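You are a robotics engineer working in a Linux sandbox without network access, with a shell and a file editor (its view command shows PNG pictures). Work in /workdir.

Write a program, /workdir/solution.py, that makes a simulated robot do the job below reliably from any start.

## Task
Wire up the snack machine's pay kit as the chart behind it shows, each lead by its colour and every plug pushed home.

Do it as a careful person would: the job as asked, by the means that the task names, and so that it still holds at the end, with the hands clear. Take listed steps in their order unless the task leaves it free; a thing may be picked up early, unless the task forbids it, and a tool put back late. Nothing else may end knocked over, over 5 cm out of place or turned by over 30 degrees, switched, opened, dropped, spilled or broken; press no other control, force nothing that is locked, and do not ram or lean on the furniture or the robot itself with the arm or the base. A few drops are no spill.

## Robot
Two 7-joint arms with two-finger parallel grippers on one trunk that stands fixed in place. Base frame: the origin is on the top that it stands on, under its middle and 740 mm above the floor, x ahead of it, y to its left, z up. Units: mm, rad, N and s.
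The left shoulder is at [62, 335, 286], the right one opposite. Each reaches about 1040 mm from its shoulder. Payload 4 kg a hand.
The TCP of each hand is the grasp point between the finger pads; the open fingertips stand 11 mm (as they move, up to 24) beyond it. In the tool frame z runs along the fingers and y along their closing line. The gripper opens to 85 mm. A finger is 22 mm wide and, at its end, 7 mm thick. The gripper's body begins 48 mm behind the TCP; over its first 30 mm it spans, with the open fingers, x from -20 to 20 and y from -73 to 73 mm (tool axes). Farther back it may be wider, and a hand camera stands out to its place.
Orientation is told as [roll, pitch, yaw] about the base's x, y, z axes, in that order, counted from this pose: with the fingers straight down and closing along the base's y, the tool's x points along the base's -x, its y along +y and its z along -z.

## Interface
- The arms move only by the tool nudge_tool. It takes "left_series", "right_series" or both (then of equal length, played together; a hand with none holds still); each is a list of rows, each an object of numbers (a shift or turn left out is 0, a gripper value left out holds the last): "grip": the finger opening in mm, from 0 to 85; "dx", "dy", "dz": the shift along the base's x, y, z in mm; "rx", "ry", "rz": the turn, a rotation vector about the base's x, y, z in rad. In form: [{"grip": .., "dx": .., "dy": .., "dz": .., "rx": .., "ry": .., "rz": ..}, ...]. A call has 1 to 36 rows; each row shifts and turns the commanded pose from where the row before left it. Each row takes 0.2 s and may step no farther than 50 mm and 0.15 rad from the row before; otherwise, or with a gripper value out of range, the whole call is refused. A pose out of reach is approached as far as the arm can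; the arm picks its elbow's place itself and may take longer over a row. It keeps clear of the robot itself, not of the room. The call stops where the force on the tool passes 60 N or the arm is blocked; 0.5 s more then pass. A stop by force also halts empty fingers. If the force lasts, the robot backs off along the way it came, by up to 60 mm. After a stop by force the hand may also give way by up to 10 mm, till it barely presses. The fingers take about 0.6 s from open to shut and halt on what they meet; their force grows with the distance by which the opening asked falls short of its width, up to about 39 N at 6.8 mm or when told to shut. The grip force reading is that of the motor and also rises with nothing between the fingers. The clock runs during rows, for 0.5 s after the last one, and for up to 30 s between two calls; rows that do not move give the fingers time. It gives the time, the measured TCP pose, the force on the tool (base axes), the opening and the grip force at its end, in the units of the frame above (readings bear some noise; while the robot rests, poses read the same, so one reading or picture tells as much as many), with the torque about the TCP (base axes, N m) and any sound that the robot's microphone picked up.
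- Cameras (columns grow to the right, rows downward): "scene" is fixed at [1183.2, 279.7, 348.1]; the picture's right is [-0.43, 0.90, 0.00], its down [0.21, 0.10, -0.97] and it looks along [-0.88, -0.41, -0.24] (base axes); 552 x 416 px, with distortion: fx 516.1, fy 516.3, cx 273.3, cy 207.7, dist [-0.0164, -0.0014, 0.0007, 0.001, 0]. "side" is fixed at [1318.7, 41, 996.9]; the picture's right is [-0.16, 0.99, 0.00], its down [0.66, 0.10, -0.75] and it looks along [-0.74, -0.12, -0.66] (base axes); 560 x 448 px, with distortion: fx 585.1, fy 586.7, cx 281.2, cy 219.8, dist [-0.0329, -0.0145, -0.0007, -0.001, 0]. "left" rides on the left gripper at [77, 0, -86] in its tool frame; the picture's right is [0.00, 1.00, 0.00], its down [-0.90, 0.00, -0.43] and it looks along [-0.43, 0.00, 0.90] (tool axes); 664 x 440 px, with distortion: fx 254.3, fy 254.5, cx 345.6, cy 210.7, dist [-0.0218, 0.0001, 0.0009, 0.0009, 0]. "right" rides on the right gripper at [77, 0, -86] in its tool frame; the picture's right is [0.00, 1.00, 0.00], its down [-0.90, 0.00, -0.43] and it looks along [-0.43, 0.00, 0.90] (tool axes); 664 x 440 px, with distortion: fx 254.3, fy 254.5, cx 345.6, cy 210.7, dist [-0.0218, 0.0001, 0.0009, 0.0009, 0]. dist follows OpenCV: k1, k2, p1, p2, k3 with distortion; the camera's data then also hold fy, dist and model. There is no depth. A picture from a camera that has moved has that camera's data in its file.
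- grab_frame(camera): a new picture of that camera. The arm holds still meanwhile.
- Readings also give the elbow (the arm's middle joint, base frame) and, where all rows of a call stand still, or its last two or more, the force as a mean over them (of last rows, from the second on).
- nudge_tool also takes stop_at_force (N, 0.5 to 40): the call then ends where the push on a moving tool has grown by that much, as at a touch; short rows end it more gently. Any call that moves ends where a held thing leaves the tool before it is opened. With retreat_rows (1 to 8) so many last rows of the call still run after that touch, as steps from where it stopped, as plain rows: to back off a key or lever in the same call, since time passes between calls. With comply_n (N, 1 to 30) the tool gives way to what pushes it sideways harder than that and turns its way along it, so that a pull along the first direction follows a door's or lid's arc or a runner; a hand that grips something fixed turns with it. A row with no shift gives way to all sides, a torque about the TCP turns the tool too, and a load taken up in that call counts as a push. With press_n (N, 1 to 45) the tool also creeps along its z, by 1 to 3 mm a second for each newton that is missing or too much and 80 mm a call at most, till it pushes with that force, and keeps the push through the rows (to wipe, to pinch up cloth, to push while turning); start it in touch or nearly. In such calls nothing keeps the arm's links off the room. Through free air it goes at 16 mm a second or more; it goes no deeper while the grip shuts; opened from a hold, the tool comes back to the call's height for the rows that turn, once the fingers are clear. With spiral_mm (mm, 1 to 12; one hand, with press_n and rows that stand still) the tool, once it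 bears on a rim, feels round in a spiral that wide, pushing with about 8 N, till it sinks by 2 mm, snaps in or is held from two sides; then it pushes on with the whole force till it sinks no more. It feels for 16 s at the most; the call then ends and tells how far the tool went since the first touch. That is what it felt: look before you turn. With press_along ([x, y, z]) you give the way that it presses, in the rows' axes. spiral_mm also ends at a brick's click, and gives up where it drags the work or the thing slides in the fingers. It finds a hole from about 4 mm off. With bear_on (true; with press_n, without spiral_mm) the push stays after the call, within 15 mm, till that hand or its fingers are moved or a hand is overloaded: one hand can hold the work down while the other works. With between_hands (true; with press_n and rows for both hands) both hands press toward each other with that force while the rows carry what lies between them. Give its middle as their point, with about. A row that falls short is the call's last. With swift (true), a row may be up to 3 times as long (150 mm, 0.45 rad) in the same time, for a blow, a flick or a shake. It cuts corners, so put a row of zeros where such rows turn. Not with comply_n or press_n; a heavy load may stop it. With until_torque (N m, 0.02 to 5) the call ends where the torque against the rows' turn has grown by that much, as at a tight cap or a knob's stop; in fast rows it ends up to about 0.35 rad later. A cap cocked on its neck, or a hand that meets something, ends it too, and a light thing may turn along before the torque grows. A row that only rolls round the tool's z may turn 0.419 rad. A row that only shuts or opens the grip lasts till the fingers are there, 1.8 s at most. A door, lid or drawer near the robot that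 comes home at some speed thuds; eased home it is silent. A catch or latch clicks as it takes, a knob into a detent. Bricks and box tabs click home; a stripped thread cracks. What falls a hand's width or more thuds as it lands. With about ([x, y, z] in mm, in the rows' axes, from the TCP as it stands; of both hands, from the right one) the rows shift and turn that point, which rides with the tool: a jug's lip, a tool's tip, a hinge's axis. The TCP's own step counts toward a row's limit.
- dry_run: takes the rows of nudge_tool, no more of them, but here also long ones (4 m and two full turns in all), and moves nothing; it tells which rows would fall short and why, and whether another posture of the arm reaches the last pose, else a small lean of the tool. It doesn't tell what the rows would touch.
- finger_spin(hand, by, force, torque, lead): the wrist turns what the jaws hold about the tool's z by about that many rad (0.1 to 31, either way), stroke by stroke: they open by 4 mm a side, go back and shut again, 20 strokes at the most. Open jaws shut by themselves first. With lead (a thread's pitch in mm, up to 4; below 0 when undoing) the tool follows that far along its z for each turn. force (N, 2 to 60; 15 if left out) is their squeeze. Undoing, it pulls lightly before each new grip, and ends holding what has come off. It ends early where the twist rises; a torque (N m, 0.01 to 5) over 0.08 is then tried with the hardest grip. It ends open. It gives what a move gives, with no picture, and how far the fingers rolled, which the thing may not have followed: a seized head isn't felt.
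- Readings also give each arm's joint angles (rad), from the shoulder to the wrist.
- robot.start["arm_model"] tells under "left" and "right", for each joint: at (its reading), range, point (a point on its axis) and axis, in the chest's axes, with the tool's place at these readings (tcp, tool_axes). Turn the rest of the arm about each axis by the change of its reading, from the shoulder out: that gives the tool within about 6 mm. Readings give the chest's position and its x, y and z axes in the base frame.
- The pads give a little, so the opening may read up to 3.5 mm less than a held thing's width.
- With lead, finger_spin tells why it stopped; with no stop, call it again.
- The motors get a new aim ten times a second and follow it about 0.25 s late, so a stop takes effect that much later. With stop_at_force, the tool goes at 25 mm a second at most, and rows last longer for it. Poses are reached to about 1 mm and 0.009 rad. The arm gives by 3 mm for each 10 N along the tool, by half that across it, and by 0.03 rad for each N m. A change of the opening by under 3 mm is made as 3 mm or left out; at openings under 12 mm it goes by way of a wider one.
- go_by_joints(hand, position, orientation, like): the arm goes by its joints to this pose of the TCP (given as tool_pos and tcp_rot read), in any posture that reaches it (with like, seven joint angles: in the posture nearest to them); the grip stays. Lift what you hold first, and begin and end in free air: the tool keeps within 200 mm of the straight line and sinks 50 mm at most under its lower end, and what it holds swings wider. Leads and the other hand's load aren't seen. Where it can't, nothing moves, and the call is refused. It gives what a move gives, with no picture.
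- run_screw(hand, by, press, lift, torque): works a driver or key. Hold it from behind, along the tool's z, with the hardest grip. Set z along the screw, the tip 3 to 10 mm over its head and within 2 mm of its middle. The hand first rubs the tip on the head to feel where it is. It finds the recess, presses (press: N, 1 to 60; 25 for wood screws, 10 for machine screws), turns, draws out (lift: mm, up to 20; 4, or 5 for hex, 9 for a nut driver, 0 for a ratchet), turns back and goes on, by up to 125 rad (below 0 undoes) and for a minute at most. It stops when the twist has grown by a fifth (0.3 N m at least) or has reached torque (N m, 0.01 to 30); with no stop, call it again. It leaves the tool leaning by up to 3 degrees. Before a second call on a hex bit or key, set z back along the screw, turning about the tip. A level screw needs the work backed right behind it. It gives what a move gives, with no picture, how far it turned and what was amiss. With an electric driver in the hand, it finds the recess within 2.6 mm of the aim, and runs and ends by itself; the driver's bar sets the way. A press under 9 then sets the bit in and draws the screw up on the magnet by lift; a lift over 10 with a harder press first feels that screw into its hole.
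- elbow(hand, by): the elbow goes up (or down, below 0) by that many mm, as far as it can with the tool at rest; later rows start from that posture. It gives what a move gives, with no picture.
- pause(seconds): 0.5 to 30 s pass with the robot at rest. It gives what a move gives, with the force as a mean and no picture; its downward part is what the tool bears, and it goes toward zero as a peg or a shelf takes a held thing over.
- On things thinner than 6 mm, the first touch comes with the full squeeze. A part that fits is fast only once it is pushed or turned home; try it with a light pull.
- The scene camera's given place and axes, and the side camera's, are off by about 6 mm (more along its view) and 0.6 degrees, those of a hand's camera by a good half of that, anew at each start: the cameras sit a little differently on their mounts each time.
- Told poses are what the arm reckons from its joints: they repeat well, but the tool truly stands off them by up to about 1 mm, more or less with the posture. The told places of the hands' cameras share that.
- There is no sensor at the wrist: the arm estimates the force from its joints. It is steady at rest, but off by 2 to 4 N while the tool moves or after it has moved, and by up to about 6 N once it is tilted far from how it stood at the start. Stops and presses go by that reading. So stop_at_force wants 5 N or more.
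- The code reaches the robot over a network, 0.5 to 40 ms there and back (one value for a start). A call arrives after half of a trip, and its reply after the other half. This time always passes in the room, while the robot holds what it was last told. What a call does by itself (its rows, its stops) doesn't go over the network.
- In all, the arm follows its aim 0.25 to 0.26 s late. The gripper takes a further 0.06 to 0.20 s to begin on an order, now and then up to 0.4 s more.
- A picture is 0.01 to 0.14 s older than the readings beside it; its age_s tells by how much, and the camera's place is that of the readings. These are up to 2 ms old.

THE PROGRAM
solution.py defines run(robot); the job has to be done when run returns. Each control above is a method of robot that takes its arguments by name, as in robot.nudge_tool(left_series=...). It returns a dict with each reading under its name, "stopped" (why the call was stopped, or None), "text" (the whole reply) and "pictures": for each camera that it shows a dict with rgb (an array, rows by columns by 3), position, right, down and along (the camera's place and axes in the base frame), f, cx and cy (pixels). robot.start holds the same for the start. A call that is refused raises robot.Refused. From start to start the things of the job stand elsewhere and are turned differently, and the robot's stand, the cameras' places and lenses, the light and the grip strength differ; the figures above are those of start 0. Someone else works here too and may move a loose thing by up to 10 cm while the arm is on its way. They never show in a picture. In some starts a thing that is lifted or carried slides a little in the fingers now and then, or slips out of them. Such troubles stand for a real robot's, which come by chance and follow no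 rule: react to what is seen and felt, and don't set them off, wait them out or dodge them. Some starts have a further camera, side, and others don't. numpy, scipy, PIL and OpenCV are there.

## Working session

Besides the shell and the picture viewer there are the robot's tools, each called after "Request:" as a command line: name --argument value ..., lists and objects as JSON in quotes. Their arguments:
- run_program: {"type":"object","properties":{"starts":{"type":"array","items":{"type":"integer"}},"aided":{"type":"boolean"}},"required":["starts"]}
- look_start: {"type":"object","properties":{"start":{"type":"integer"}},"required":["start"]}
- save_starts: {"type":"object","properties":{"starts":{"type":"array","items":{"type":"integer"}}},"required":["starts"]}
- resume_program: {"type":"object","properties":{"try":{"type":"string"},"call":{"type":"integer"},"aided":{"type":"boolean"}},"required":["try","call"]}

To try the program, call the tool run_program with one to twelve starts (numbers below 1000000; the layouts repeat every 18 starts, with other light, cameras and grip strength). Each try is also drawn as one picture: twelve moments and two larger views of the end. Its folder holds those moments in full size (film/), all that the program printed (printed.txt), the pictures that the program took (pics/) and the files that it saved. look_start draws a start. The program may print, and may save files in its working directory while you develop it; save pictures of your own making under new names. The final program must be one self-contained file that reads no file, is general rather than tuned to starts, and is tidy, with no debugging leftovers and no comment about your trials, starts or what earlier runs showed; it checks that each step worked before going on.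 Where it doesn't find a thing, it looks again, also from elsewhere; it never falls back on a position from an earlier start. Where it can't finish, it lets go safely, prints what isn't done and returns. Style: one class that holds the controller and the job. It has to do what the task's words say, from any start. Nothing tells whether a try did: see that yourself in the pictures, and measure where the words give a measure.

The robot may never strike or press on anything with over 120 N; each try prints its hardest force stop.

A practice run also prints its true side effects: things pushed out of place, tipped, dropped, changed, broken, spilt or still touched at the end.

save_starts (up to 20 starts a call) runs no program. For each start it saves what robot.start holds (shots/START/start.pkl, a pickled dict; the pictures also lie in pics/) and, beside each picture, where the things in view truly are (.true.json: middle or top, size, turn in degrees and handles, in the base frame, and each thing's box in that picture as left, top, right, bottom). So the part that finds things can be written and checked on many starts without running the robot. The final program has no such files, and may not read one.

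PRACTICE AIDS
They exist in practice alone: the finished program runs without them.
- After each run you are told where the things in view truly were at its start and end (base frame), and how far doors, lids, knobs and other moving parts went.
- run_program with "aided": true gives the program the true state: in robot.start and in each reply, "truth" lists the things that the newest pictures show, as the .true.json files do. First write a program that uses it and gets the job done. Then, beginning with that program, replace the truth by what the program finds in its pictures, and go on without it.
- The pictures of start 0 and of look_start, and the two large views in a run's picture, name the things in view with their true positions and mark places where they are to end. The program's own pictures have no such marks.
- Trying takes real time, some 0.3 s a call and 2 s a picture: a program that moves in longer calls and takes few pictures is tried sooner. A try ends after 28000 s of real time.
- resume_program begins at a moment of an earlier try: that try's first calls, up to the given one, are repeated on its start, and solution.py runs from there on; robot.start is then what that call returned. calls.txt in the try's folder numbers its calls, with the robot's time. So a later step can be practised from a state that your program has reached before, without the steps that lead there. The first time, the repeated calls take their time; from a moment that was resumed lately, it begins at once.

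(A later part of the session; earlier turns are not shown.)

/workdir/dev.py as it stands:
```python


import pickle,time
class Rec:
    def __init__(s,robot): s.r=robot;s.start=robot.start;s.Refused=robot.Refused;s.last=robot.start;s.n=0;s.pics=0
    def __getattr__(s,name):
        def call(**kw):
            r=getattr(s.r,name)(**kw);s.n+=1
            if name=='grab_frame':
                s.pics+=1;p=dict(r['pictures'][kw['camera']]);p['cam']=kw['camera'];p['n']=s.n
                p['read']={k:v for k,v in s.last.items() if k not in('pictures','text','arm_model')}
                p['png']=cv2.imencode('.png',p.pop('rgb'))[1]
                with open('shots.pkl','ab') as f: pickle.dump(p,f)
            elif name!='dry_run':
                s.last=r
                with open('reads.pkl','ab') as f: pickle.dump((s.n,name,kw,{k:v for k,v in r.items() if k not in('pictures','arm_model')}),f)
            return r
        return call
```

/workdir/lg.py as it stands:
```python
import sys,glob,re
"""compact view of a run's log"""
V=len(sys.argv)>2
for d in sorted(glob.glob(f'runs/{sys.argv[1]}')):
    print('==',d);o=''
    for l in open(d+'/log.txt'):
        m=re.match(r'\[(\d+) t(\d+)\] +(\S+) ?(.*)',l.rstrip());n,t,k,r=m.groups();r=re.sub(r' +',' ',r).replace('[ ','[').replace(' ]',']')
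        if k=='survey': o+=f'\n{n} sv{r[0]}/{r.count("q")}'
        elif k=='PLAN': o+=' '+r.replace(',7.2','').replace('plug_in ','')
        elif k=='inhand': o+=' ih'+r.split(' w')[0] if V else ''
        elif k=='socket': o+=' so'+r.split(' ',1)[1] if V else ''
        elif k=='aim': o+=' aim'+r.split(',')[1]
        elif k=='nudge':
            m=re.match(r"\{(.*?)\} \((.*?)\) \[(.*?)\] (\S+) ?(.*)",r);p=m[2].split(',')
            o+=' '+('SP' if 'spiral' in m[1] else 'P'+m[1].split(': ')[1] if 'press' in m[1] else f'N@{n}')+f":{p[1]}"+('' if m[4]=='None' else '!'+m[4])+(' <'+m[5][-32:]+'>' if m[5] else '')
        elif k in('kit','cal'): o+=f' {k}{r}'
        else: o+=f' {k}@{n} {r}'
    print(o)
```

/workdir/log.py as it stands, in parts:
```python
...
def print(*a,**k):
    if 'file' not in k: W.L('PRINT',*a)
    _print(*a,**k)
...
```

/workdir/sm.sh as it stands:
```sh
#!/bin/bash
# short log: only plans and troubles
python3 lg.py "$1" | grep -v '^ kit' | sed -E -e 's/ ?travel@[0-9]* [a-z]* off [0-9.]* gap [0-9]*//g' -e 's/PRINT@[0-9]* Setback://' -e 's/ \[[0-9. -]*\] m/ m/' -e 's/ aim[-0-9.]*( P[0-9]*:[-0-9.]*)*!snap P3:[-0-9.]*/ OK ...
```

Request:
run_program --starts '[110,274,131,288,289,291,293,294,295,296,298,303]'

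```text
start 110: the program ran to its end; ended at 573 s after 319 calls; force stops 0; side effects: none; picture: runs/047_start110/film.png
truly, at the start (base frame, mm): red lead middle [292.0, -195.0, 3.0]; red plug middle [171.0, -147.0, 8.0], turned 36.0 degrees; red plug middle [285.0, -65.0, 8.0], turned 36.0 degrees; yellow lead middle [315.0, -258.0, 3.0]; yellow plug middle [112.0, -220.0, 8.0], turned 37.0 degrees; yellow plug middle [336.0, -53.0, 8.0], turned 37.0 degrees; green lead middle [563.0, 22.0, 3.0]; green plug middle [536.0, 151.0, 8.0], turned 44.0 degrees; green plug middle [435.0, 54.0, 8.0], turned 44.0 degrees; blue lead middle [582.0, -54.0, 3.0]; blue plug middle [652.0, 139.0, 8.0], turned 23.0 degrees; blue plug middle [394.0, 29.0, 8.0], turned 23.0 degrees
truly, at the end (base frame, mm): red lead middle [303.0, -145.0, 19.0]; red plug middle [186.0, -109.0, 40.0], turned 45.0 degrees; red plug middle [268.0, -27.0, 40.0], turned 45.0 degrees; yellow lead middle [326.0, -158.0, 14.0]; yellow plug middle [100.0, -192.0, 40.0], turned 45.0 degrees; yellow plug middle [372.0, 80.0, 40.0], turned 45.0 degrees; green lead middle [451.0, 12.0, 23.0]; green plug middle [454.0, 162.0, 40.0], turned 45.0 degrees; green plug middle [302.0, 10.0, 40.0], turned 45.0 degrees; blue lead middle [544.0, 40.0, 13.0]; blue plug middle [540.0, 245.0, 40.0], turned 45.0 degrees; blue plug middle [339.0, 44.0, 40.0], turned 45.0 degrees
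All eight plugs are home.

start 274: the program ran to its end; ended at 573 s after 320 calls; force stops 0; side effects: none; picture: runs/047_start274/film.png
truly, at the start (base frame, mm): red lead middle [287.0, -226.0, 3.0]; red plug middle [164.0, -182.0, 8.0], turned 38.0 degrees; red plug middle [275.0, -96.0, 8.0], turned 38.0 degrees; yellow lead middle [438.0, -279.0, -8.0]; yellow plug middle [234.0, -300.0, 8.0], turned 53.0 degrees; yellow plug middle [404.0, -77.0, 8.0], turned 53.0 degrees; green lead middle [569.0, -31.0, 3.0]; green plug middle [569.0, 101.0, 8.0], turned 32.0 degrees; green plug middle [451.0, 26.0, 8.0], turned 32.0 degrees; blue lead middle [592.0, -32.0, 3.0]; blue plug middle [616.0, 172.0, 8.0], turned 36.0 degrees; blue plug middle [390.0, 6.0, 8.0], turned 36.0 degrees
truly, at the end (base frame, mm): red lead middle [304.0, -145.0, 19.0]; red plug middle [186.0, -108.0, 40.0], turned 45.0 degrees; red plug middle [268.0, -27.0, 40.0], turned 46.0 degrees; yellow lead middle [330.0, -154.0, 14.0]; yellow plug middle [100.0, -192.0, 40.0], turned 45.0 degrees; yellow plug middle [373.0, 80.0, 40.0], turned 46.0 degrees; green lead middle [452.0, 13.0, 25.0]; green plug middle [454.0, 162.0, 40.0], turned 45.0 degrees; green plug middle [302.0, 10.0, 40.0], turned 46.0 degrees; blue lead middle [546.0, 42.0, 13.0]; blue plug middle [540.0, 245.0, 40.0], turned 45.0 degrees; blue plug middle [339.0, 44.0, 40.0], turned 45.0 degrees
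All eight plugs are home.

start 131: the program ran to its end; ended at 826 s after 450 calls; force stops 0; side effects: none; picture: runs/047_start131/film.png
truly, at the start (base frame, mm): red lead middle [451.0, -57.0, 3.0]; red plug middle [325.0, -88.0, 8.0], turned 71.0 degrees; red plug middle [369.0, 44.0, 8.0], turned 71.0 degrees; yellow lead middle [595.0, -122.0, -8.0]; yellow plug middle [391.0, -167.0, 8.0], turned 58.0 degrees; yellow plug middle [546.0, 76.0, 8.0], turned 62.0 degrees; green lead middle [766.0, 103.0, 4.0]; green plug middle [701.0, 218.0, 8.0], turned 62.0 degrees; green plug middle [634.0, 95.0, 8.0], turned 61.0 degrees; blue lead middle [652.0, 123.0, 3.0]; blue plug middle [656.0, 328.0, 8.0], turned 42.0 degrees; blue plug middle [448.0, 140.0, 8.0], turned 42.0 degrees
truly, at the end (base frame, mm): red lead middle [444.0, -4.0, 19.0]; red plug middle [328.0, 33.0, 40.0], turned 45.0 degrees; red plug middle [409.0, 114.0, 40.0], turned 45.0 degrees; yellow lead middle [474.0, -9.0, 14.0]; yellow plug middle [242.0, -50.0, 40.0], turned 45.0 degrees; yellow plug middle [514.0, 222.0, 40.0], turned 45.0 degrees; green lead middle [592.0, 153.0, 24.0]; green plug middle [595.0, 303.0, 40.0], turned 45.0 degrees; green plug middle [443.0, 151.0, 40.0], turned 45.0 degrees; blue lead middle [656.0, 163.0, 13.0]; blue plug middle [681.0, 386.0, 40.0], turned 45.0 degrees; blue plug middle [480.0, 185.0, 40.0], turned 45.0 degrees
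Setback: the right arm met something: stopped in row 4 (right hand): the held thing left the tool; the commanded pose is now the measured one.
All eight plugs are home.

start 288: the program ran to its end; ended at 594 s after 332 calls; force stops 0; side effects: none; picture: runs/047_start288/film.png
truly, at the start (base frame, mm): red lead middle [354.0, -280.0, 5.0]; red plug middle [245.0, -209.0, 8.0], turned 25.0 degrees; red plug middle [372.0, -150.0, 8.0], turned 24.0 degrees; yellow lead middle [345.0, -260.0, 3.0]; yellow plug middle [154.0, -187.0, 8.0], turned 28.0 degrees; yellow plug middle [410.0, -59.0, 8.0], turned 23.0 degrees; green lead middle [631.0, -60.0, 3.0]; green plug middle [580.0, 63.0, 8.0], turned 53.0 degrees; green plug middle [501.0, -52.0, 8.0], turned 55.0 degrees; blue lead middle [529.0, -24.0, 3.0]; blue plug middle [526.0, 181.0, 8.0], turned 44.0 degrees; blue plug middle [324.0, -14.0, 8.0], turned 42.0 degrees
truly, at the end (base frame, mm): red lead middle [303.0, -145.0, 19.0]; red plug middle [186.0, -108.0, 40.0], turned 45.0 degrees; red plug middle [268.0, -27.0, 40.0], turned 45.0 degrees; yellow lead middle [333.0, -150.0, 14.0]; yellow plug middle [100.0, -192.0, 40.0], turned 45.0 degrees; yellow plug middle [372.0, 80.0, 40.0], turned 45.0 degrees; green lead middle [452.0, 13.0, 24.0]; green plug middle [454.0, 162.0, 40.0], turned 45.0 degrees; green plug middle [301.0, 9.0, 40.0], turned 45.0 degrees; blue lead middle [522.0, 24.0, 13.0]; blue plug middle [540.0, 245.0, 40.0], turned 45.0 degrees; blue plug middle [338.0, 43.0, 40.0], turned 45.0 degrees
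All eight plugs are home.

start 289: the program ran to its end; ended at 580 s after 328 calls; force stops 0; side effects: none; picture: runs/047_start289/film.png
truly, at the start (base frame, mm): red lead middle [297.0, -283.0, 3.0]; red plug middle [183.0, -219.0, 8.0], turned 28.0 degrees; red plug middle [307.0, -153.0, 8.0], turned 28.0 degrees; yellow lead middle [339.0, -294.0, 3.0]; yellow plug middle [135.0, -267.0, 8.0], turned 40.0 degrees; yellow plug middle [350.0, -88.0, 8.0], turned 40.0 degrees; green lead middle [596.0, -33.0, 4.0]; green plug middle [572.0, 98.0, 8.0], turned 40.0 degrees; green plug middle [470.0, 3.0, 8.0], turned 42.0 degrees; blue lead middle [620.0, 1.0, 3.0]; blue plug middle [582.0, 210.0, 8.0], turned 53.0 degrees; blue plug middle [423.0, -25.0, 8.0], turned 51.0 degrees
truly, at the end (base frame, mm): red lead middle [303.0, -146.0, 19.0]; red plug middle [186.0, -109.0, 40.0], turned 44.0 degrees; red plug middle [268.0, -27.0, 40.0], turned 45.0 degrees; yellow lead middle [332.0, -153.0, 15.0]; yellow plug middle [100.0, -192.0, 40.0], turned 45.0 degrees; yellow plug middle [372.0, 80.0, 40.0], turned 45.0 degrees; green lead middle [454.0, 16.0, 20.0]; green plug middle [454.0, 162.0, 40.0], turned 45.0 degrees; green plug middle [302.0, 10.0, 40.0], turned 46.0 degrees; blue lead middle [499.0, 28.0, 13.0]; blue plug middle [540.0, 245.0, 40.0], turned 45.0 degrees; blue plug middle [338.0, 43.0, 40.0], turned 45.0 degrees
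All eight plugs are home.

start 291: the program ran to its end; ended at 648 s after 361 calls; force stops 0; side effects: none; picture: runs/047_start291/film.png
truly, at the start (base frame, mm): red lead middle [264.0, -213.0, 3.0]; red plug middle [139.0, -176.0, 8.0], turned 41.0 degrees; red plug middle [244.0, -84.0, 8.0], turned 41.0 degrees; yellow lead middle [476.0, -218.0, -5.0]; yellow plug middle [272.0, -197.0, 8.0], turned 41.0 degrees; yellow plug middle [482.0, -12.0, 8.0], turned 41.0 degrees; green lead middle [503.0, -27.0, 3.0]; green plug middle [449.0, 93.0, 8.0], turned 56.0 degrees; green plug middle [371.0, -23.0, 8.0], turned 56.0 degrees; blue lead middle [617.0, -65.0, -3.0]; blue plug middle [595.0, 140.0, 8.0], turned 48.0 degrees; blue plug middle [412.0, -72.0, 8.0], turned 55.0 degrees
truly, at the end (base frame, mm): red lead middle [303.0, -146.0, 19.0]; red plug middle [186.0, -108.0, 40.0], turned 45.0 degrees; red plug middle [267.0, -27.0, 40.0], turned 45.0 degrees; yellow lead middle [333.0, -151.0, 14.0]; yellow plug middle [100.0, -192.0, 40.0], turned 45.0 degrees; yellow plug middle [372.0, 80.0, 40.0], turned 45.0 degrees; green lead middle [450.0, 14.0, 18.0]; green plug middle [454.0, 162.0, 40.0], turned 45.0 degrees; green plug middle [302.0, 10.0, 40.0], turned 45.0 degrees; blue lead middle [547.0, 43.0, 14.0]; blue plug middle [540.0, 245.0, 40.0], turned 45.0 degrees; blue plug middle [338.0, 43.0, 40.0], turned 45.0 degrees
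All eight plugs are home.

start 293: the program ran to its end; ended at 746 s after 405 calls; force stops 0; side effects: none; picture: runs/047_start293/film.png
truly, at the start (base frame, mm): red lead middle [451.0, -57.0, 3.0]; red plug middle [325.0, -88.0, 8.0], turned 71.0 degrees; red plug middle [369.0, 44.0, 8.0], turned 71.0 degrees; yellow lead middle [595.0, -122.0, -8.0]; yellow plug middle [391.0, -167.0, 8.0], turned 58.0 degrees; yellow plug middle [546.0, 76.0, 8.0], turned 62.0 degrees; green lead middle [766.0, 103.0, 4.0]; green plug middle [701.0, 218.0, 8.0], turned 62.0 degrees; green plug middle [634.0, 95.0, 8.0], turned 61.0 degrees; blue lead middle [652.0, 123.0, 3.0]; blue plug middle [656.0, 328.0, 8.0], turned 42.0 degrees; blue plug middle [448.0, 140.0, 8.0], turned 42.0 degrees
truly, at the end (base frame, mm): red lead middle [445.0, -4.0, 19.0]; red plug middle [328.0, 33.0, 40.0], turned 45.0 degrees; red plug middle [409.0, 114.0, 40.0], turned 45.0 degrees; yellow lead middle [474.0, -9.0, 14.0]; yellow plug middle [242.0, -50.0, 40.0], turned 45.0 degrees; yellow plug middle [514.0, 222.0, 40.0], turned 45.0 degrees; green lead middle [592.0, 153.0, 24.0]; green plug middle [595.0, 303.0, 40.0], turned 45.0 degrees; green plug middle [443.0, 151.0, 40.0], turned 45.0 degrees; blue lead middle [656.0, 163.0, 13.0]; blue plug middle [681.0, 386.0, 40.0], turned 45.0 degrees; blue plug middle [480.0, 185.0, 40.0], turned 45.0 degrees
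All eight plugs are home.

start 294: the program ran to its end; ended at 917 s after 490 calls; force stops 0; side effects: none; picture: runs/047_start294/film.png
truly, at the start (base frame, mm): red lead middle [568.0, -88.0, 3.0]; red plug middle [440.0, -114.0, 8.0], turned 69.0 degrees; red plug middle [490.0, 17.0, 8.0], turned 69.0 degrees; yellow lead middle [593.0, -134.0, -10.0]; yellow plug middle [392.0, -175.0, 8.0], turned 56.0 degrees; yellow plug middle [540.0, 63.0, 8.0], turned 58.0 degrees; green lead middle [754.0, 173.0, 3.0]; green plug middle [694.0, 291.0, 8.0], turned 59.0 degrees; green plug middle [622.0, 171.0, 8.0], turned 59.0 degrees; blue lead middle [776.0, 170.0, 3.0]; blue plug middle [696.0, 358.0, 8.0], turned 66.0 degrees; blue plug middle [582.0, 102.0, 8.0], turned 66.0 degrees
truly, at the end (base frame, mm): red lead middle [446.0, -3.0, 20.0]; red plug middle [328.0, 33.0, 40.0], turned 46.0 degrees; red plug middle [409.0, 114.0, 40.0], turned 46.0 degrees; yellow lead middle [473.0, -12.0, 14.0]; yellow plug middle [242.0, -50.0, 40.0], turned 46.0 degrees; yellow plug middle [514.0, 222.0, 40.0], turned 45.0 degrees; green lead middle [592.0, 153.0, 24.0]; green plug middle [595.0, 303.0, 40.0], turned 45.0 degrees; green plug middle [443.0, 151.0, 40.0], turned 46.0 degrees; blue lead middle [678.0, 174.0, 13.0]; blue plug middle [681.0, 386.0, 40.0], turned 45.0 degrees; blue plug middle [480.0, 185.0, 40.0], turned 45.0 degrees
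All eight plugs are home.

start 295: the program ran to its end; ended at 584 s after 333 calls; force stops 0; side effects: none; picture: runs/047_start295/film.png
truly, at the start (base frame, mm): red lead middle [473.0, -49.0, 3.0]; red plug middle [344.0, -29.0, 8.0], turned 49.0 degrees; red plug middle [436.0, 77.0, 8.0], turned 49.0 degrees; yellow lead middle [517.0, -113.0, 3.0]; yellow plug middle [334.0, -94.0, 8.0], turned 48.0 degrees; yellow plug middle [523.0, 112.0, 8.0], turned 48.0 degrees; green lead middle [716.0, 204.0, 3.0]; green plug middle [641.0, 313.0, 8.0], turned 67.0 degrees; green plug middle [586.0, 185.0, 8.0], turned 67.0 degrees; blue lead middle [783.0, 80.0, -5.0]; blue plug middle [759.0, 282.0, 8.0], turned 50.0 degrees; blue plug middle [579.0, 68.0, 8.0], turned 50.0 degrees
truly, at the end (base frame, mm): red lead middle [445.0, -3.0, 19.0]; red plug middle [328.0, 33.0, 40.0], turned 45.0 degrees; red plug middle [409.0, 114.0, 40.0], turned 46.0 degrees; yellow lead middle [457.0, -25.0, 15.0]; yellow plug middle [242.0, -50.0, 40.0], turned 45.0 degrees; yellow plug middle [514.0, 222.0, 40.0], turned 45.0 degrees; green lead middle [591.0, 154.0, 18.0]; green plug middle [595.0, 303.0, 40.0], turned 45.0 degrees; green plug middle [443.0, 151.0, 40.0], turned 45.0 degrees; blue lead middle [690.0, 186.0, 13.0]; blue plug middle [681.0, 386.0, 40.0], turned 45.0 degrees; blue plug middle [480.0, 185.0, 40.0], turned 45.0 degrees
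All eight plugs are home.

start 296: the program ran to its end; ended at 698 s after 390 calls; force stops 0; side effects: none; picture: runs/047_start296/film.png
truly, at the start (base frame, mm): red lead middle [500.0, -73.0, 3.0]; red plug middle [380.0, -123.0, 8.0], turned 80.0 degrees; red plug middle [403.0, 15.0, 8.0], turned 80.0 degrees; yellow lead middle [543.0, -103.0, 3.0]; yellow plug middle [354.0, -190.0, 8.0], turned 71.0 degrees; yellow plug middle [444.0, 75.0, 8.0], turned 73.0 degrees; green lead middle [701.0, 98.0, 3.0]; green plug middle [637.0, 214.0, 8.0], turned 61.0 degrees; green plug middle [570.0, 91.0, 8.0], turned 62.0 degrees; blue lead middle [676.0, 104.0, 4.0]; blue plug middle [715.0, 306.0, 8.0], turned 29.0 degrees; blue plug middle [478.0, 159.0, 8.0], turned 37.0 degrees
truly, at the end (base frame, mm): red lead middle [445.0, -3.0, 19.0]; red plug middle [328.0, 33.0, 40.0], turned 45.0 degrees; red plug middle [409.0, 114.0, 40.0], turned 46.0 degrees; yellow lead middle [477.0, -14.0, 14.0]; yellow plug middle [242.0, -50.0, 40.0], turned 46.0 degrees; yellow plug middle [514.0, 222.0, 41.0], turned 46.0 degrees; green lead middle [593.0, 156.0, 20.0]; green plug middle [595.0, 303.0, 40.0], turned 45.0 degrees; green plug middle [443.0, 151.0, 40.0], turned 45.0 degrees; blue lead middle [674.0, 174.0, 13.0]; blue plug middle [681.0, 386.0, 40.0], turned 45.0 degrees; blue plug middle [480.0, 185.0, 40.0], turned 45.0 degrees
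All eight plugs are home.

start 298: the program ran to its end; ended at 618 s after 341 calls; force stops 0; side effects: none; picture: runs/047_start298/film.png
truly, at the start (base frame, mm): red lead middle [250.0, -191.0, 3.0]; red plug middle [130.0, -138.0, 8.0], turned 34.0 degrees; red plug middle [247.0, -60.0, 8.0], turned 34.0 degrees; yellow lead middle [392.0, -249.0, 3.0]; yellow plug middle [189.0, -284.0, 8.0], turned 57.0 degrees; yellow plug middle [341.0, -49.0, 8.0], turned 57.0 degrees; green lead middle [584.0, -93.0, 3.0]; green plug middle [518.0, 21.0, 8.0], turned 62.0 degrees; green plug middle [453.0, -103.0, 8.0], turned 62.0 degrees; blue lead middle [576.0, -32.0, 3.0]; blue plug middle [640.0, 163.0, 8.0], turned 22.0 degrees; blue plug middle [381.0, 57.0, 8.0], turned 22.0 degrees
truly, at the end (base frame, mm): red lead middle [304.0, -145.0, 19.0]; red plug middle [186.0, -108.0, 40.0], turned 46.0 degrees; red plug middle [268.0, -27.0, 40.0], turned 46.0 degrees; yellow lead middle [331.0, -154.0, 15.0]; yellow plug middle [100.0, -192.0, 40.0], turned 45.0 degrees; yellow plug middle [373.0, 80.0, 40.0], turned 45.0 degrees; green lead middle [455.0, 17.0, 21.0]; green plug middle [454.0, 162.0, 40.0], turned 45.0 degrees; green plug middle [302.0, 10.0, 40.0], turned 46.0 degrees; blue lead middle [496.0, 26.0, 14.0]; blue plug middle [540.0, 245.0, 40.0], turned 45.0 degrees; blue plug middle [338.0, 43.0, 40.0], turned 45.0 degrees
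All eight plugs are home.

start 303: the program ran to its end; ended at 687 s after 384 calls; force stops 0; side effects: none; picture: runs/047_start303/film.png
truly, at the start (base frame, mm): red lead middle [535.0, -136.0, 5.0]; red plug middle [420.0, -72.0, 8.0], turned 29.0 degrees; red plug middle [543.0, -6.0, 8.0], turned 28.0 degrees; yellow lead middle [471.0, -107.0, 3.0]; yellow plug middle [278.0, -30.0, 8.0], turned 26.0 degrees; yellow plug middle [532.0, 88.0, 8.0], turned 26.0 degrees; green lead middle [696.0, 79.0, 3.0]; green plug middle [736.0, 200.0, 8.0], turned 10.0 degrees; green plug middle [599.0, 175.0, 8.0], turned 10.0 degrees; blue lead middle [804.0, 110.0, -2.0]; blue plug middle [735.0, 302.0, 8.0], turned 63.0 degrees; blue plug middle [607.0, 53.0, 8.0], turned 63.0 degrees
truly, at the end (base frame, mm): red lead middle [445.0, -4.0, 19.0]; red plug middle [328.0, 33.0, 40.0], turned 45.0 degrees; red plug middle [409.0, 114.0, 40.0], turned 45.0 degrees; yellow lead middle [473.0, -11.0, 15.0]; yellow plug middle [242.0, -50.0, 40.0], turned 45.0 degrees; yellow plug middle [514.0, 222.0, 40.0], turned 45.0 degrees; green lead middle [595.0, 158.0, 20.0]; green plug middle [595.0, 303.0, 40.0], turned 45.0 degrees; green plug middle [443.0, 151.0, 40.0], turned 46.0 degrees; blue lead middle [675.0, 173.0, 13.0]; blue plug middle [681.0, 386.0, 40.0], turned 45.0 degrees; blue plug middle [480.0, 185.0, 40.0], turned 45.0 degrees
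All eight plugs are home.
```

```bash
cd /workdir && grep -h VIEWS runs/047_*/log.txt && grep -c LEANT runs/047_*/log.txt | tr '\n' ' ' && ./sm.sh '047_start294' 170 && ./sm.sh '047_start131' 170
```

```text
[9 t22] VIEWS 303,29,45:0.83 130,137,44:0.56
[12 t27] VIEWS 525,185,40:0.70 525,184,41:0.71
[9 t24] VIEWS 301,59,45:0.73 515,-233,81:0.44
[9 t23] VIEWS 340,48,44:0.79 340,48,44:0.79
[11 t24] VIEWS 292,68,45:0.86 292,68,45:0.88
[8 t22] VIEWS 303,43,45:0.87 302,43,45:0.88
[10 t24] VIEWS 466,186,46:0.85 466,186,46:0.88
[9 t24] VIEWS 452,187,45:0.90 453,188,45:0.90
[8 t22] VIEWS 434,182,44:0.76 434,182,44:0.77
[9 t24] VIEWS 456,177,45:0.89 456,177,45:0.90
[9 t23] VIEWS 320,55,45:0.80 320,56,45:0.82
[9 t24] VIEWS 454,168,45:0.78 458,171,46:0.88
runs/047_start110/log.txt:0 runs/047_start131/log.txt:0 runs/047_start274/log.txt:0 runs/047_start288/log.txt:0 runs/047_start289/log.txt:0 runs/047_start291/log.txt:0 runs/047_start293/log.txt:0 runs/047_start294/log.txt:0 runs/047_start295/log.txt:0 runs/047_start296/log.txt:0 runs/047_start298/log.txt:0 runs/047_start303/log.txt:0 == runs/047_start294
 VIEWS@9 452,187,45:0.90 453,188,45:0.90 kit[452.94 187.53 45.] kit[460. 182.53 46.5] calL [-0.19 -1.5 2.28] calR [-1.58 2.59 2.26] kit[455.1 176.59 45.51]
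55 yellow (-293,-204,11) -> -310 R m36 OK
90 blue (301,-42,19) -> 310 pull L None m-159 at(320,-98,26,-71)[-99.59 -66.95 0.] 
115 blue (212,-107,29) -> 310 pull L None m-143 at(242,-159,26,-54)[46.73 17.79 0.] 
138 red (-217,-193,23) -> -190 R m37 OK
174 red (-83,-132,-13) -> -75 R m38 OK
209 blue (38,-140,18) -> 25 R m21 OK
243 yellow (-18,-141,-2) -> 75 R m12 OK
277 green (115,-121,-2) -> -25 REL L m43 spot(120,-90,-0) 
306 blue (251,-94,35) -> 310 REL L m-68 spot(270,-90,-0) 
331 green (123,-94,-2) -> -25 L m3 OK
368 blue (272,-88,9) -> 310 REL L m27 spot(120,-65,-0) 
390 blue (123,-69,33) -> 310 L m1 OK
430 green (194,-113,-41) -> 190 REL L m27 spot(120,-48,-0) 
450 green (123,-52,-1) -> 190 L m-7 OK seated@489 proud [] PRINT@490 All eight plugs are home.
== runs/047_start131
 VIEWS@12 525,185,40:0.70 525,184,41:0.71 kit[525. 183.89 40.61] kit[453.44 172.56 44.54] calL [3.34 -3.07 4.31] calR [1.01 -1.08 -5.31] kit[452.53 178.87 44.63]
51 red (-277,-99,27) -> -190 R m37 OK
84 yellow (-285,-202,14) -> -310 R m34 N@94:-202.1 <): the held thing L the tool;> RECOVER@94   the right arm met something: stopped in row 4 (right hand): the held thing
106 yellow (-292,-204,22) -> -310 R m34 OK
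139 red (-151,-35,31) -> -75 R m38 OK
171 green (73,-187,18) -> -25 REL L m29 spot(120,-90,-0) h1.8/0.0 
201 yellow (-3,-138,15) -> 75 R m14 OK
232 blue (-28,-22,-3) -> 25 REL R m54 spot(0,-48,-0) 
257 green (205,-147,14) -> 190 REL L m-84 spot(180,-90,-0) 
277 blue (2,-47,-11) -> 25 R m35 OK
302 green (121,-90,-15) -> -25 L m6 OK
331 green (182,-85,-25) -> 190 REL L m40 spot(120,-48,-0) 
353 blue (254,-34,-3) -> 310 REL L m2 spot(180,-48,-0) 
378 blue (183,-45,12) -> 310 L m-4 OK
407 green (123,-46,-1) -> 190 L m-3 OK seated@449 proud [] PRINT@450 All eight plugs are home.
```

View /workdir/runs/047_start294/film.png

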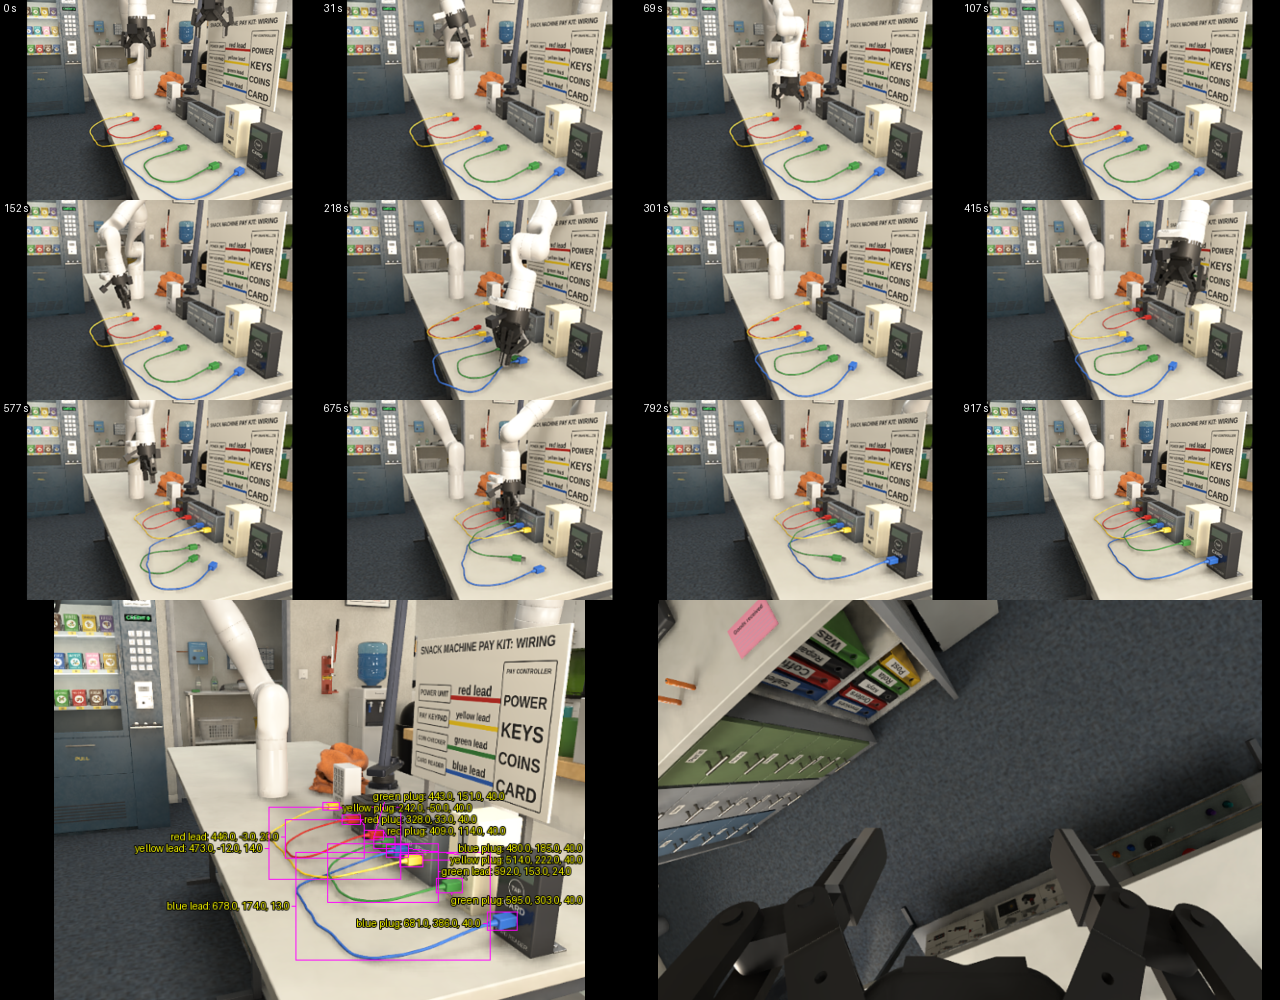

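```bash
cd /workdir && cat core.py dev.py log.py > solution.py && python3 -c "print([(n,n%18) for n in (1007,2024,3333,4100,5555,7777,12345,23456,54321,99999,314159,777777)])"
```

```text
[(1007, 17), (2024, 8), (3333, 3), (4100, 14), (5555, 11), (7777, 1), (12345, 15), (23456, 2), (54321, 15), (99999, 9), (314159, 5), (777777, 15)]
```

Request:
run_program --starts '[1007,2024,3333,4100,5555,7777,12345,23456,54321,99999,314159,777777]'

```text
start 1007: the program ran to its end; ended at 866 s after 466 calls; force stops 0; side effects: none; picture: runs/048_start1007/film.png
truly, at the start (base frame, mm): red lead middle [560.0, -122.0, 5.0]; red plug middle [430.0, -110.0, 8.0], turned 56.0 degrees; red plug middle [513.0, -1.0, 8.0], turned 52.0 degrees; yellow lead middle [473.0, -146.0, 3.0]; yellow plug middle [282.0, -52.0, 8.0], turned 25.0 degrees; yellow plug middle [544.0, 46.0, 8.0], turned 21.0 degrees; green lead middle [692.0, 155.0, 3.0]; green plug middle [681.0, 286.0, 8.0], turned 37.0 degrees; green plug middle [569.0, 203.0, 8.0], turned 37.0 degrees; blue lead middle [723.0, 147.0, 3.0]; blue plug middle [711.0, 352.0, 8.0], turned 47.0 degrees; blue plug middle [518.0, 149.0, 8.0], turned 47.0 degrees
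truly, at the end (base frame, mm): red lead middle [445.0, -4.0, 19.0]; red plug middle [328.0, 33.0, 39.0], turned 45.0 degrees; red plug middle [409.0, 114.0, 40.0], turned 45.0 degrees; yellow lead middle [473.0, -11.0, 14.0]; yellow plug middle [242.0, -50.0, 40.0], turned 45.0 degrees; yellow plug middle [514.0, 222.0, 40.0], turned 45.0 degrees; green lead middle [592.0, 153.0, 25.0]; green plug middle [595.0, 303.0, 40.0], turned 45.0 degrees; green plug middle [443.0, 151.0, 40.0], turned 45.0 degrees; blue lead middle [684.0, 179.0, 13.0]; blue plug middle [681.0, 386.0, 40.0], turned 45.0 degrees; blue plug middle [480.0, 185.0, 40.0], turned 45.0 degrees
All eight plugs are home.

start 2024: the program ran to its end; ended at 916 s after 488 calls; force stops 0; side effects: none; picture: runs/048_start2024/film.png
truly, at the start (base frame, mm): red lead middle [500.0, -73.0, 3.0]; red plug middle [380.0, -123.0, 8.0], turned 80.0 degrees; red plug middle [403.0, 15.0, 8.0], turned 80.0 degrees; yellow lead middle [543.0, -103.0, 3.0]; yellow plug middle [354.0, -190.0, 8.0], turned 71.0 degrees; yellow plug middle [444.0, 75.0, 8.0], turned 73.0 degrees; green lead middle [701.0, 98.0, 3.0]; green plug middle [637.0, 214.0, 8.0], turned 61.0 degrees; green plug middle [570.0, 91.0, 8.0], turned 62.0 degrees; blue lead middle [676.0, 104.0, 4.0]; blue plug middle [715.0, 306.0, 8.0], turned 29.0 degrees; blue plug middle [478.0, 159.0, 8.0], turned 37.0 degrees
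truly, at the end (base frame, mm): red lead middle [445.0, -3.0, 19.0]; red plug middle [328.0, 33.0, 40.0], turned 45.0 degrees; red plug middle [409.0, 114.0, 40.0], turned 45.0 degrees; yellow lead middle [480.0, -4.0, 13.0]; yellow plug middle [242.0, -50.0, 40.0], turned 45.0 degrees; yellow plug middle [514.0, 222.0, 40.0], turned 45.0 degrees; green lead middle [591.0, 155.0, 20.0]; green plug middle [595.0, 303.0, 40.0], turned 45.0 degrees; green plug middle [443.0, 151.0, 40.0], turned 45.0 degrees; blue lead middle [677.0, 176.0, 13.0]; blue plug middle [681.0, 386.0, 40.0], turned 45.0 degrees; blue plug middle [480.0, 185.0, 40.0], turned 45.0 degrees
Setback: the yellow plug did not go home.
All eight plugs are home.

start 3333: the program ran to its end; ended at 707 s after 387 calls; force stops 0; side effects: none; picture: runs/048_start3333/film.png
truly, at the start (base frame, mm): red lead middle [264.0, -213.0, 3.0]; red plug middle [139.0, -176.0, 8.0], turned 41.0 degrees; red plug middle [244.0, -84.0, 8.0], turned 41.0 degrees; yellow lead middle [476.0, -218.0, -5.0]; yellow plug middle [272.0, -197.0, 8.0], turned 41.0 degrees; yellow plug middle [482.0, -12.0, 8.0], turned 41.0 degrees; green lead middle [503.0, -27.0, 3.0]; green plug middle [449.0, 93.0, 8.0], turned 56.0 degrees; green plug middle [371.0, -23.0, 8.0], turned 56.0 degrees; blue lead middle [617.0, -65.0, -3.0]; blue plug middle [595.0, 140.0, 8.0], turned 48.0 degrees; blue plug middle [412.0, -72.0, 8.0], turned 55.0 degrees
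truly, at the end (base frame, mm): red lead middle [303.0, -146.0, 19.0]; red plug middle [186.0, -108.0, 40.0], turned 45.0 degrees; red plug middle [268.0, -27.0, 40.0], turned 45.0 degrees; yellow lead middle [333.0, -150.0, 14.0]; yellow plug middle [100.0, -192.0, 40.0], turned 45.0 degrees; yellow plug middle [373.0, 80.0, 40.0], turned 45.0 degrees; green lead middle [450.0, 14.0, 19.0]; green plug middle [454.0, 162.0, 40.0], turned 45.0 degrees; green plug middle [302.0, 10.0, 40.0], turned 45.0 degrees; blue lead middle [549.0, 45.0, 14.0]; blue plug middle [540.0, 245.0, 40.0], turned 45.0 degrees; blue plug middle [338.0, 43.0, 40.0], turned 45.0 degrees
Setback: the green plug does not sit right in the fingers.
All eight plugs are home.

start 4100: the program ran to its end; ended at 679 s after 372 calls; force stops 0; side effects: none; picture: runs/048_start4100/film.png
truly, at the start (base frame, mm): red lead middle [387.0, -112.0, 3.0]; red plug middle [257.0, -107.0, 8.0], turned 56.0 degrees; red plug middle [336.0, 8.0, 8.0], turned 56.0 degrees; yellow lead middle [405.0, -275.0, -2.0]; yellow plug middle [199.0, -265.0, 8.0], turned 45.0 degrees; yellow plug middle [399.0, -68.0, 8.0], turned 45.0 degrees; green lead middle [648.0, -19.0, 4.0]; green plug middle [562.0, 84.0, 8.0], turned 71.0 degrees; green plug middle [520.0, -50.0, 8.0], turned 71.0 degrees; blue lead middle [625.0, 3.0, 3.0]; blue plug middle [627.0, 205.0, 8.0], turned 42.0 degrees; blue plug middle [418.0, 18.0, 8.0], turned 42.0 degrees
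truly, at the end (base frame, mm): red lead middle [304.0, -145.0, 19.0]; red plug middle [186.0, -108.0, 40.0], turned 46.0 degrees; red plug middle [268.0, -27.0, 40.0], turned 45.0 degrees; yellow lead middle [329.0, -154.0, 13.0]; yellow plug middle [100.0, -192.0, 40.0], turned 45.0 degrees; yellow plug middle [372.0, 80.0, 40.0], turned 45.0 degrees; green lead middle [458.0, 22.0, 21.0]; green plug middle [454.0, 162.0, 40.0], turned 45.0 degrees; green plug middle [302.0, 10.0, 40.0], turned 45.0 degrees; blue lead middle [487.0, 14.0, 16.0]; blue plug middle [540.0, 245.0, 40.0], turned 45.0 degrees; blue plug middle [339.0, 43.0, 39.0], turned 45.0 degrees
Setback: the yellow plug does not sit right in the fingers.
All eight plugs are home.

start 5555: the program ran to its end; ended at 698 s after 366 calls; force stops 0; side effects: none; picture: runs/048_start5555/film.png
truly, at the start (base frame, mm): red lead middle [315.0, -220.0, 3.0]; red plug middle [185.0, -210.0, 8.0], turned 53.0 degrees; red plug middle [269.0, -98.0, 8.0], turned 53.0 degrees; yellow lead middle [304.0, -276.0, 3.0]; yellow plug middle [104.0, -224.0, 8.0], turned 33.0 degrees; yellow plug middle [340.0, -72.0, 8.0], turned 33.0 degrees; green lead middle [468.0, 2.0, 3.0]; green plug middle [412.0, 120.0, 8.0], turned 56.0 degrees; green plug middle [334.0, 3.0, 8.0], turned 56.0 degrees; blue lead middle [646.0, -61.0, -6.0]; blue plug middle [617.0, 140.0, 8.0], turned 51.0 degrees; blue plug middle [442.0, -78.0, 8.0], turned 51.0 degrees
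truly, at the end (base frame, mm): red lead middle [303.0, -146.0, 19.0]; red plug middle [186.0, -109.0, 40.0], turned 44.0 degrees; red plug middle [268.0, -27.0, 40.0], turned 45.0 degrees; yellow lead middle [329.0, -153.0, 14.0]; yellow plug middle [100.0, -192.0, 40.0], turned 45.0 degrees; yellow plug middle [372.0, 80.0, 40.0], turned 45.0 degrees; green lead middle [452.0, 15.0, 19.0]; green plug middle [454.0, 161.0, 40.0], turned 45.0 degrees; green plug middle [302.0, 10.0, 40.0], turned 45.0 degrees; blue lead middle [549.0, 46.0, 14.0]; blue plug middle [540.0, 245.0, 40.0], turned 45.0 degrees; blue plug middle [338.0, 44.0, 40.0], turned 45.0 degrees
All eight plugs are home.

start 7777: the program ran to its end; ended at 598 s after 345 calls; force stops 0; side effects: none; picture: runs/048_start7777/film.png
truly, at the start (base frame, mm): red lead middle [297.0, -283.0, 3.0]; red plug middle [183.0, -219.0, 8.0], turned 28.0 degrees; red plug middle [307.0, -153.0, 8.0], turned 28.0 degrees; yellow lead middle [339.0, -294.0, 3.0]; yellow plug middle [135.0, -267.0, 8.0], turned 40.0 degrees; yellow plug middle [350.0, -88.0, 8.0], turned 40.0 degrees; green lead middle [596.0, -33.0, 4.0]; green plug middle [572.0, 98.0, 8.0], turned 40.0 degrees; green plug middle [470.0, 3.0, 8.0], turned 42.0 degrees; blue lead middle [620.0, 1.0, 3.0]; blue plug middle [582.0, 210.0, 8.0], turned 53.0 degrees; blue plug middle [423.0, -25.0, 8.0], turned 51.0 degrees
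truly, at the end (base frame, mm): red lead middle [303.0, -146.0, 19.0]; red plug middle [186.0, -109.0, 40.0], turned 44.0 degrees; red plug middle [268.0, -27.0, 40.0], turned 45.0 degrees; yellow lead middle [331.0, -154.0, 15.0]; yellow plug middle [100.0, -192.0, 40.0], turned 45.0 degrees; yellow plug middle [373.0, 80.0, 40.0], turned 45.0 degrees; green lead middle [454.0, 16.0, 20.0]; green plug middle [454.0, 162.0, 40.0], turned 45.0 degrees; green plug middle [302.0, 10.0, 40.0], turned 46.0 degrees; blue lead middle [499.0, 28.0, 13.0]; blue plug middle [540.0, 245.0, 40.0], turned 45.0 degrees; blue plug middle [338.0, 43.0, 40.0], turned 44.0 degrees
All eight plugs are home.

start 12345: the program ran to its end; ended at 634 s after 358 calls; force stops 0; side effects: none; picture: runs/048_start12345/film.png
truly, at the start (base frame, mm): red lead middle [535.0, -136.0, 5.0]; red plug middle [420.0, -72.0, 8.0], turned 29.0 degrees; red plug middle [543.0, -6.0, 8.0], turned 28.0 degrees; yellow lead middle [471.0, -107.0, 3.0]; yellow plug middle [278.0, -30.0, 8.0], turned 26.0 degrees; yellow plug middle [532.0, 88.0, 8.0], turned 26.0 degrees; green lead middle [696.0, 79.0, 3.0]; green plug middle [736.0, 200.0, 8.0], turned 10.0 degrees; green plug middle [599.0, 175.0, 8.0], turned 10.0 degrees; blue lead middle [804.0, 110.0, -2.0]; blue plug middle [735.0, 302.0, 8.0], turned 63.0 degrees; blue plug middle [607.0, 53.0, 8.0], turned 63.0 degrees
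truly, at the end (base frame, mm): red lead middle [445.0, -4.0, 19.0]; red plug middle [328.0, 33.0, 40.0], turned 45.0 degrees; red plug middle [409.0, 114.0, 40.0], turned 45.0 degrees; yellow lead middle [472.0, -13.0, 15.0]; yellow plug middle [242.0, -50.0, 40.0], turned 45.0 degrees; yellow plug middle [514.0, 222.0, 40.0], turned 45.0 degrees; green lead middle [595.0, 158.0, 20.0]; green plug middle [595.0, 303.0, 40.0], turned 45.0 degrees; green plug middle [443.0, 151.0, 40.0], turned 45.0 degrees; blue lead middle [675.0, 174.0, 13.0]; blue plug middle [681.0, 386.0, 40.0], turned 45.0 degrees; blue plug middle [480.0, 185.0, 40.0], turned 45.0 degrees
All eight plugs are home.

start 23456: the program ran to its end; ended at 593 s after 331 calls; force stops 0; side effects: none; picture: runs/048_start23456/film.png
truly, at the start (base frame, mm): red lead middle [292.0, -195.0, 3.0]; red plug middle [171.0, -147.0, 8.0], turned 36.0 degrees; red plug middle [285.0, -65.0, 8.0], turned 36.0 degrees; yellow lead middle [315.0, -258.0, 3.0]; yellow plug middle [112.0, -220.0, 8.0], turned 37.0 degrees; yellow plug middle [336.0, -53.0, 8.0], turned 37.0 degrees; green lead middle [563.0, 22.0, 3.0]; green plug middle [536.0, 151.0, 8.0], turned 44.0 degrees; green plug middle [435.0, 54.0, 8.0], turned 44.0 degrees; blue lead middle [582.0, -54.0, 3.0]; blue plug middle [652.0, 139.0, 8.0], turned 23.0 degrees; blue plug middle [394.0, 29.0, 8.0], turned 23.0 degrees
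truly, at the end (base frame, mm): red lead middle [303.0, -145.0, 19.0]; red plug middle [186.0, -108.0, 40.0], turned 45.0 degrees; red plug middle [268.0, -27.0, 40.0], turned 45.0 degrees; yellow lead middle [326.0, -158.0, 14.0]; yellow plug middle [100.0, -192.0, 40.0], turned 45.0 degrees; yellow plug middle [373.0, 80.0, 40.0], turned 45.0 degrees; green lead middle [451.0, 12.0, 24.0]; green plug middle [454.0, 162.0, 40.0], turned 45.0 degrees; green plug middle [302.0, 10.0, 40.0], turned 45.0 degrees; blue lead middle [544.0, 40.0, 13.0]; blue plug middle [540.0, 245.0, 40.0], turned 45.0 degrees; blue plug middle [339.0, 44.0, 40.0], turned 45.0 degrees
All eight plugs are home.

start 54321: the program ran to its end; ended at 850 s after 462 calls; force stops 0; side effects: none; picture: runs/048_start54321/film.png
truly, at the start (base frame, mm): red lead middle [535.0, -136.0, 5.0]; red plug middle [420.0, -72.0, 8.0], turned 29.0 degrees; red plug middle [543.0, -6.0, 8.0], turned 28.0 degrees; yellow lead middle [471.0, -107.0, 3.0]; yellow plug middle [278.0, -30.0, 8.0], turned 26.0 degrees; yellow plug middle [532.0, 88.0, 8.0], turned 26.0 degrees; green lead middle [696.0, 79.0, 3.0]; green plug middle [736.0, 200.0, 8.0], turned 10.0 degrees; green plug middle [599.0, 175.0, 8.0], turned 10.0 degrees; blue lead middle [804.0, 110.0, -2.0]; blue plug middle [735.0, 302.0, 8.0], turned 63.0 degrees; blue plug middle [607.0, 53.0, 8.0], turned 63.0 degrees
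truly, at the end (base frame, mm): red lead middle [445.0, -4.0, 19.0]; red plug middle [328.0, 33.0, 40.0], turned 45.0 degrees; red plug middle [409.0, 114.0, 40.0], turned 45.0 degrees; yellow lead middle [479.0, -4.0, 15.0]; yellow plug middle [242.0, -50.0, 40.0], turned 45.0 degrees; yellow plug middle [514.0, 222.0, 40.0], turned 45.0 degrees; green lead middle [591.0, 155.0, 20.0]; green plug middle [595.0, 303.0, 40.0], turned 45.0 degrees; green plug middle [443.0, 151.0, 40.0], turned 45.0 degrees; blue lead middle [662.0, 165.0, 13.0]; blue plug middle [681.0, 386.0, 40.0], turned 45.0 degrees; blue plug middle [480.0, 185.0, 40.0], turned 45.0 degrees
Setback: the blue plug did not go home.
All eight plugs are home.

start 99999: the program ran to its end; ended at 570 s after 323 calls; force stops 0; side effects: none; picture: runs/048_start99999/film.png
truly, at the start (base frame, mm): red lead middle [364.0, -152.0, 3.0]; red plug middle [240.0, -194.0, 8.0], turned 76.0 degrees; red plug middle [273.0, -58.0, 8.0], turned 76.0 degrees; yellow lead middle [332.0, -218.0, 3.0]; yellow plug middle [127.0, -237.0, 8.0], turned 53.0 degrees; yellow plug middle [297.0, -15.0, 8.0], turned 53.0 degrees; green lead middle [527.0, -10.0, 4.0]; green plug middle [447.0, 87.0, 8.0], turned 71.0 degrees; green plug middle [392.0, -41.0, 8.0], turned 76.0 degrees; blue lead middle [628.0, -65.0, -4.0]; blue plug middle [666.0, 139.0, 8.0], turned 32.0 degrees; blue plug middle [436.0, -15.0, 8.0], turned 28.0 degrees
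truly, at the end (base frame, mm): red lead middle [304.0, -145.0, 19.0]; red plug middle [186.0, -108.0, 40.0], turned 45.0 degrees; red plug middle [268.0, -27.0, 40.0], turned 46.0 degrees; yellow lead middle [327.0, -157.0, 14.0]; yellow plug middle [100.0, -192.0, 40.0], turned 45.0 degrees; yellow plug middle [372.0, 80.0, 40.0], turned 45.0 degrees; green lead middle [444.0, 8.0, 24.0]; green plug middle [454.0, 162.0, 40.0], turned 45.0 degrees; green plug middle [302.0, 10.0, 40.0], turned 45.0 degrees; blue lead middle [559.0, 56.0, 13.0]; blue plug middle [540.0, 245.0, 39.0], turned 45.0 degrees; blue plug middle [338.0, 43.0, 40.0], turned 45.0 degrees
All eight plugs are home.

start 314159: the program ran to its end; ended at 920 s after 492 calls; force stops 0; side effects: none; picture: runs/048_start314159/film.png
truly, at the start (base frame, mm): red lead middle [451.0, -57.0, 3.0]; red plug middle [325.0, -88.0, 8.0], turned 71.0 degrees; red plug middle [369.0, 44.0, 8.0], turned 71.0 degrees; yellow lead middle [595.0, -122.0, -8.0]; yellow plug middle [391.0, -167.0, 8.0], turned 58.0 degrees; yellow plug middle [546.0, 76.0, 8.0], turned 62.0 degrees; green lead middle [766.0, 103.0, 4.0]; green plug middle [701.0, 218.0, 8.0], turned 62.0 degrees; green plug middle [634.0, 95.0, 8.0], turned 61.0 degrees; blue lead middle [652.0, 123.0, 3.0]; blue plug middle [656.0, 328.0, 8.0], turned 42.0 degrees; blue plug middle [448.0, 140.0, 8.0], turned 42.0 degrees
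truly, at the end (base frame, mm): red lead middle [444.0, -4.0, 19.0]; red plug middle [328.0, 33.0, 40.0], turned 45.0 degrees; red plug middle [409.0, 114.0, 40.0], turned 45.0 degrees; yellow lead middle [476.0, -8.0, 14.0]; yellow plug middle [242.0, -50.0, 40.0], turned 45.0 degrees; yellow plug middle [514.0, 222.0, 40.0], turned 45.0 degrees; green lead middle [593.0, 153.0, 25.0]; green plug middle [595.0, 303.0, 40.0], turned 45.0 degrees; green plug middle [443.0, 151.0, 40.0], turned 45.0 degrees; blue lead middle [680.0, 176.0, 13.0]; blue plug middle [681.0, 386.0, 40.0], turned 45.0 degrees; blue plug middle [480.0, 185.0, 40.0], turned 45.0 degrees
Setback: the blue plug is no longer where it was seen.
All eight plugs are home.

start 777777: the program ran to its end; ended at 802 s after 446 calls; force stops 0; side effects: none; picture: runs/048_start777777/film.png
truly, at the start (base frame, mm): red lead middle [535.0, -136.0, 5.0]; red plug middle [420.0, -72.0, 8.0], turned 29.0 degrees; red plug middle [543.0, -6.0, 8.0], turned 28.0 degrees; yellow lead middle [471.0, -107.0, 3.0]; yellow plug middle [278.0, -30.0, 8.0], turned 26.0 degrees; yellow plug middle [532.0, 88.0, 8.0], turned 26.0 degrees; green lead middle [696.0, 79.0, 3.0]; green plug middle [736.0, 200.0, 8.0], turned 10.0 degrees; green plug middle [599.0, 175.0, 8.0], turned 10.0 degrees; blue lead middle [804.0, 110.0, -2.0]; blue plug middle [735.0, 302.0, 8.0], turned 63.0 degrees; blue plug middle [607.0, 53.0, 8.0], turned 63.0 degrees
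truly, at the end (base frame, mm): red lead middle [445.0, -4.0, 20.0]; red plug middle [328.0, 33.0, 40.0], turned 45.0 degrees; red plug middle [409.0, 114.0, 40.0], turned 46.0 degrees; yellow lead middle [472.0, -13.0, 15.0]; yellow plug middle [242.0, -50.0, 40.0], turned 45.0 degrees; yellow plug middle [514.0, 222.0, 40.0], turned 45.0 degrees; green lead middle [595.0, 158.0, 20.0]; green plug middle [595.0, 303.0, 40.0], turned 45.0 degrees; green plug middle [443.0, 151.0, 40.0], turned 45.0 degrees; blue lead middle [676.0, 174.0, 13.0]; blue plug middle [681.0, 386.0, 40.0], turned 45.0 degrees; blue plug middle [480.0, 185.0, 40.0], turned 45.0 degrees
Setback: the blue plug did not go home.
All eight plugs are home.
```

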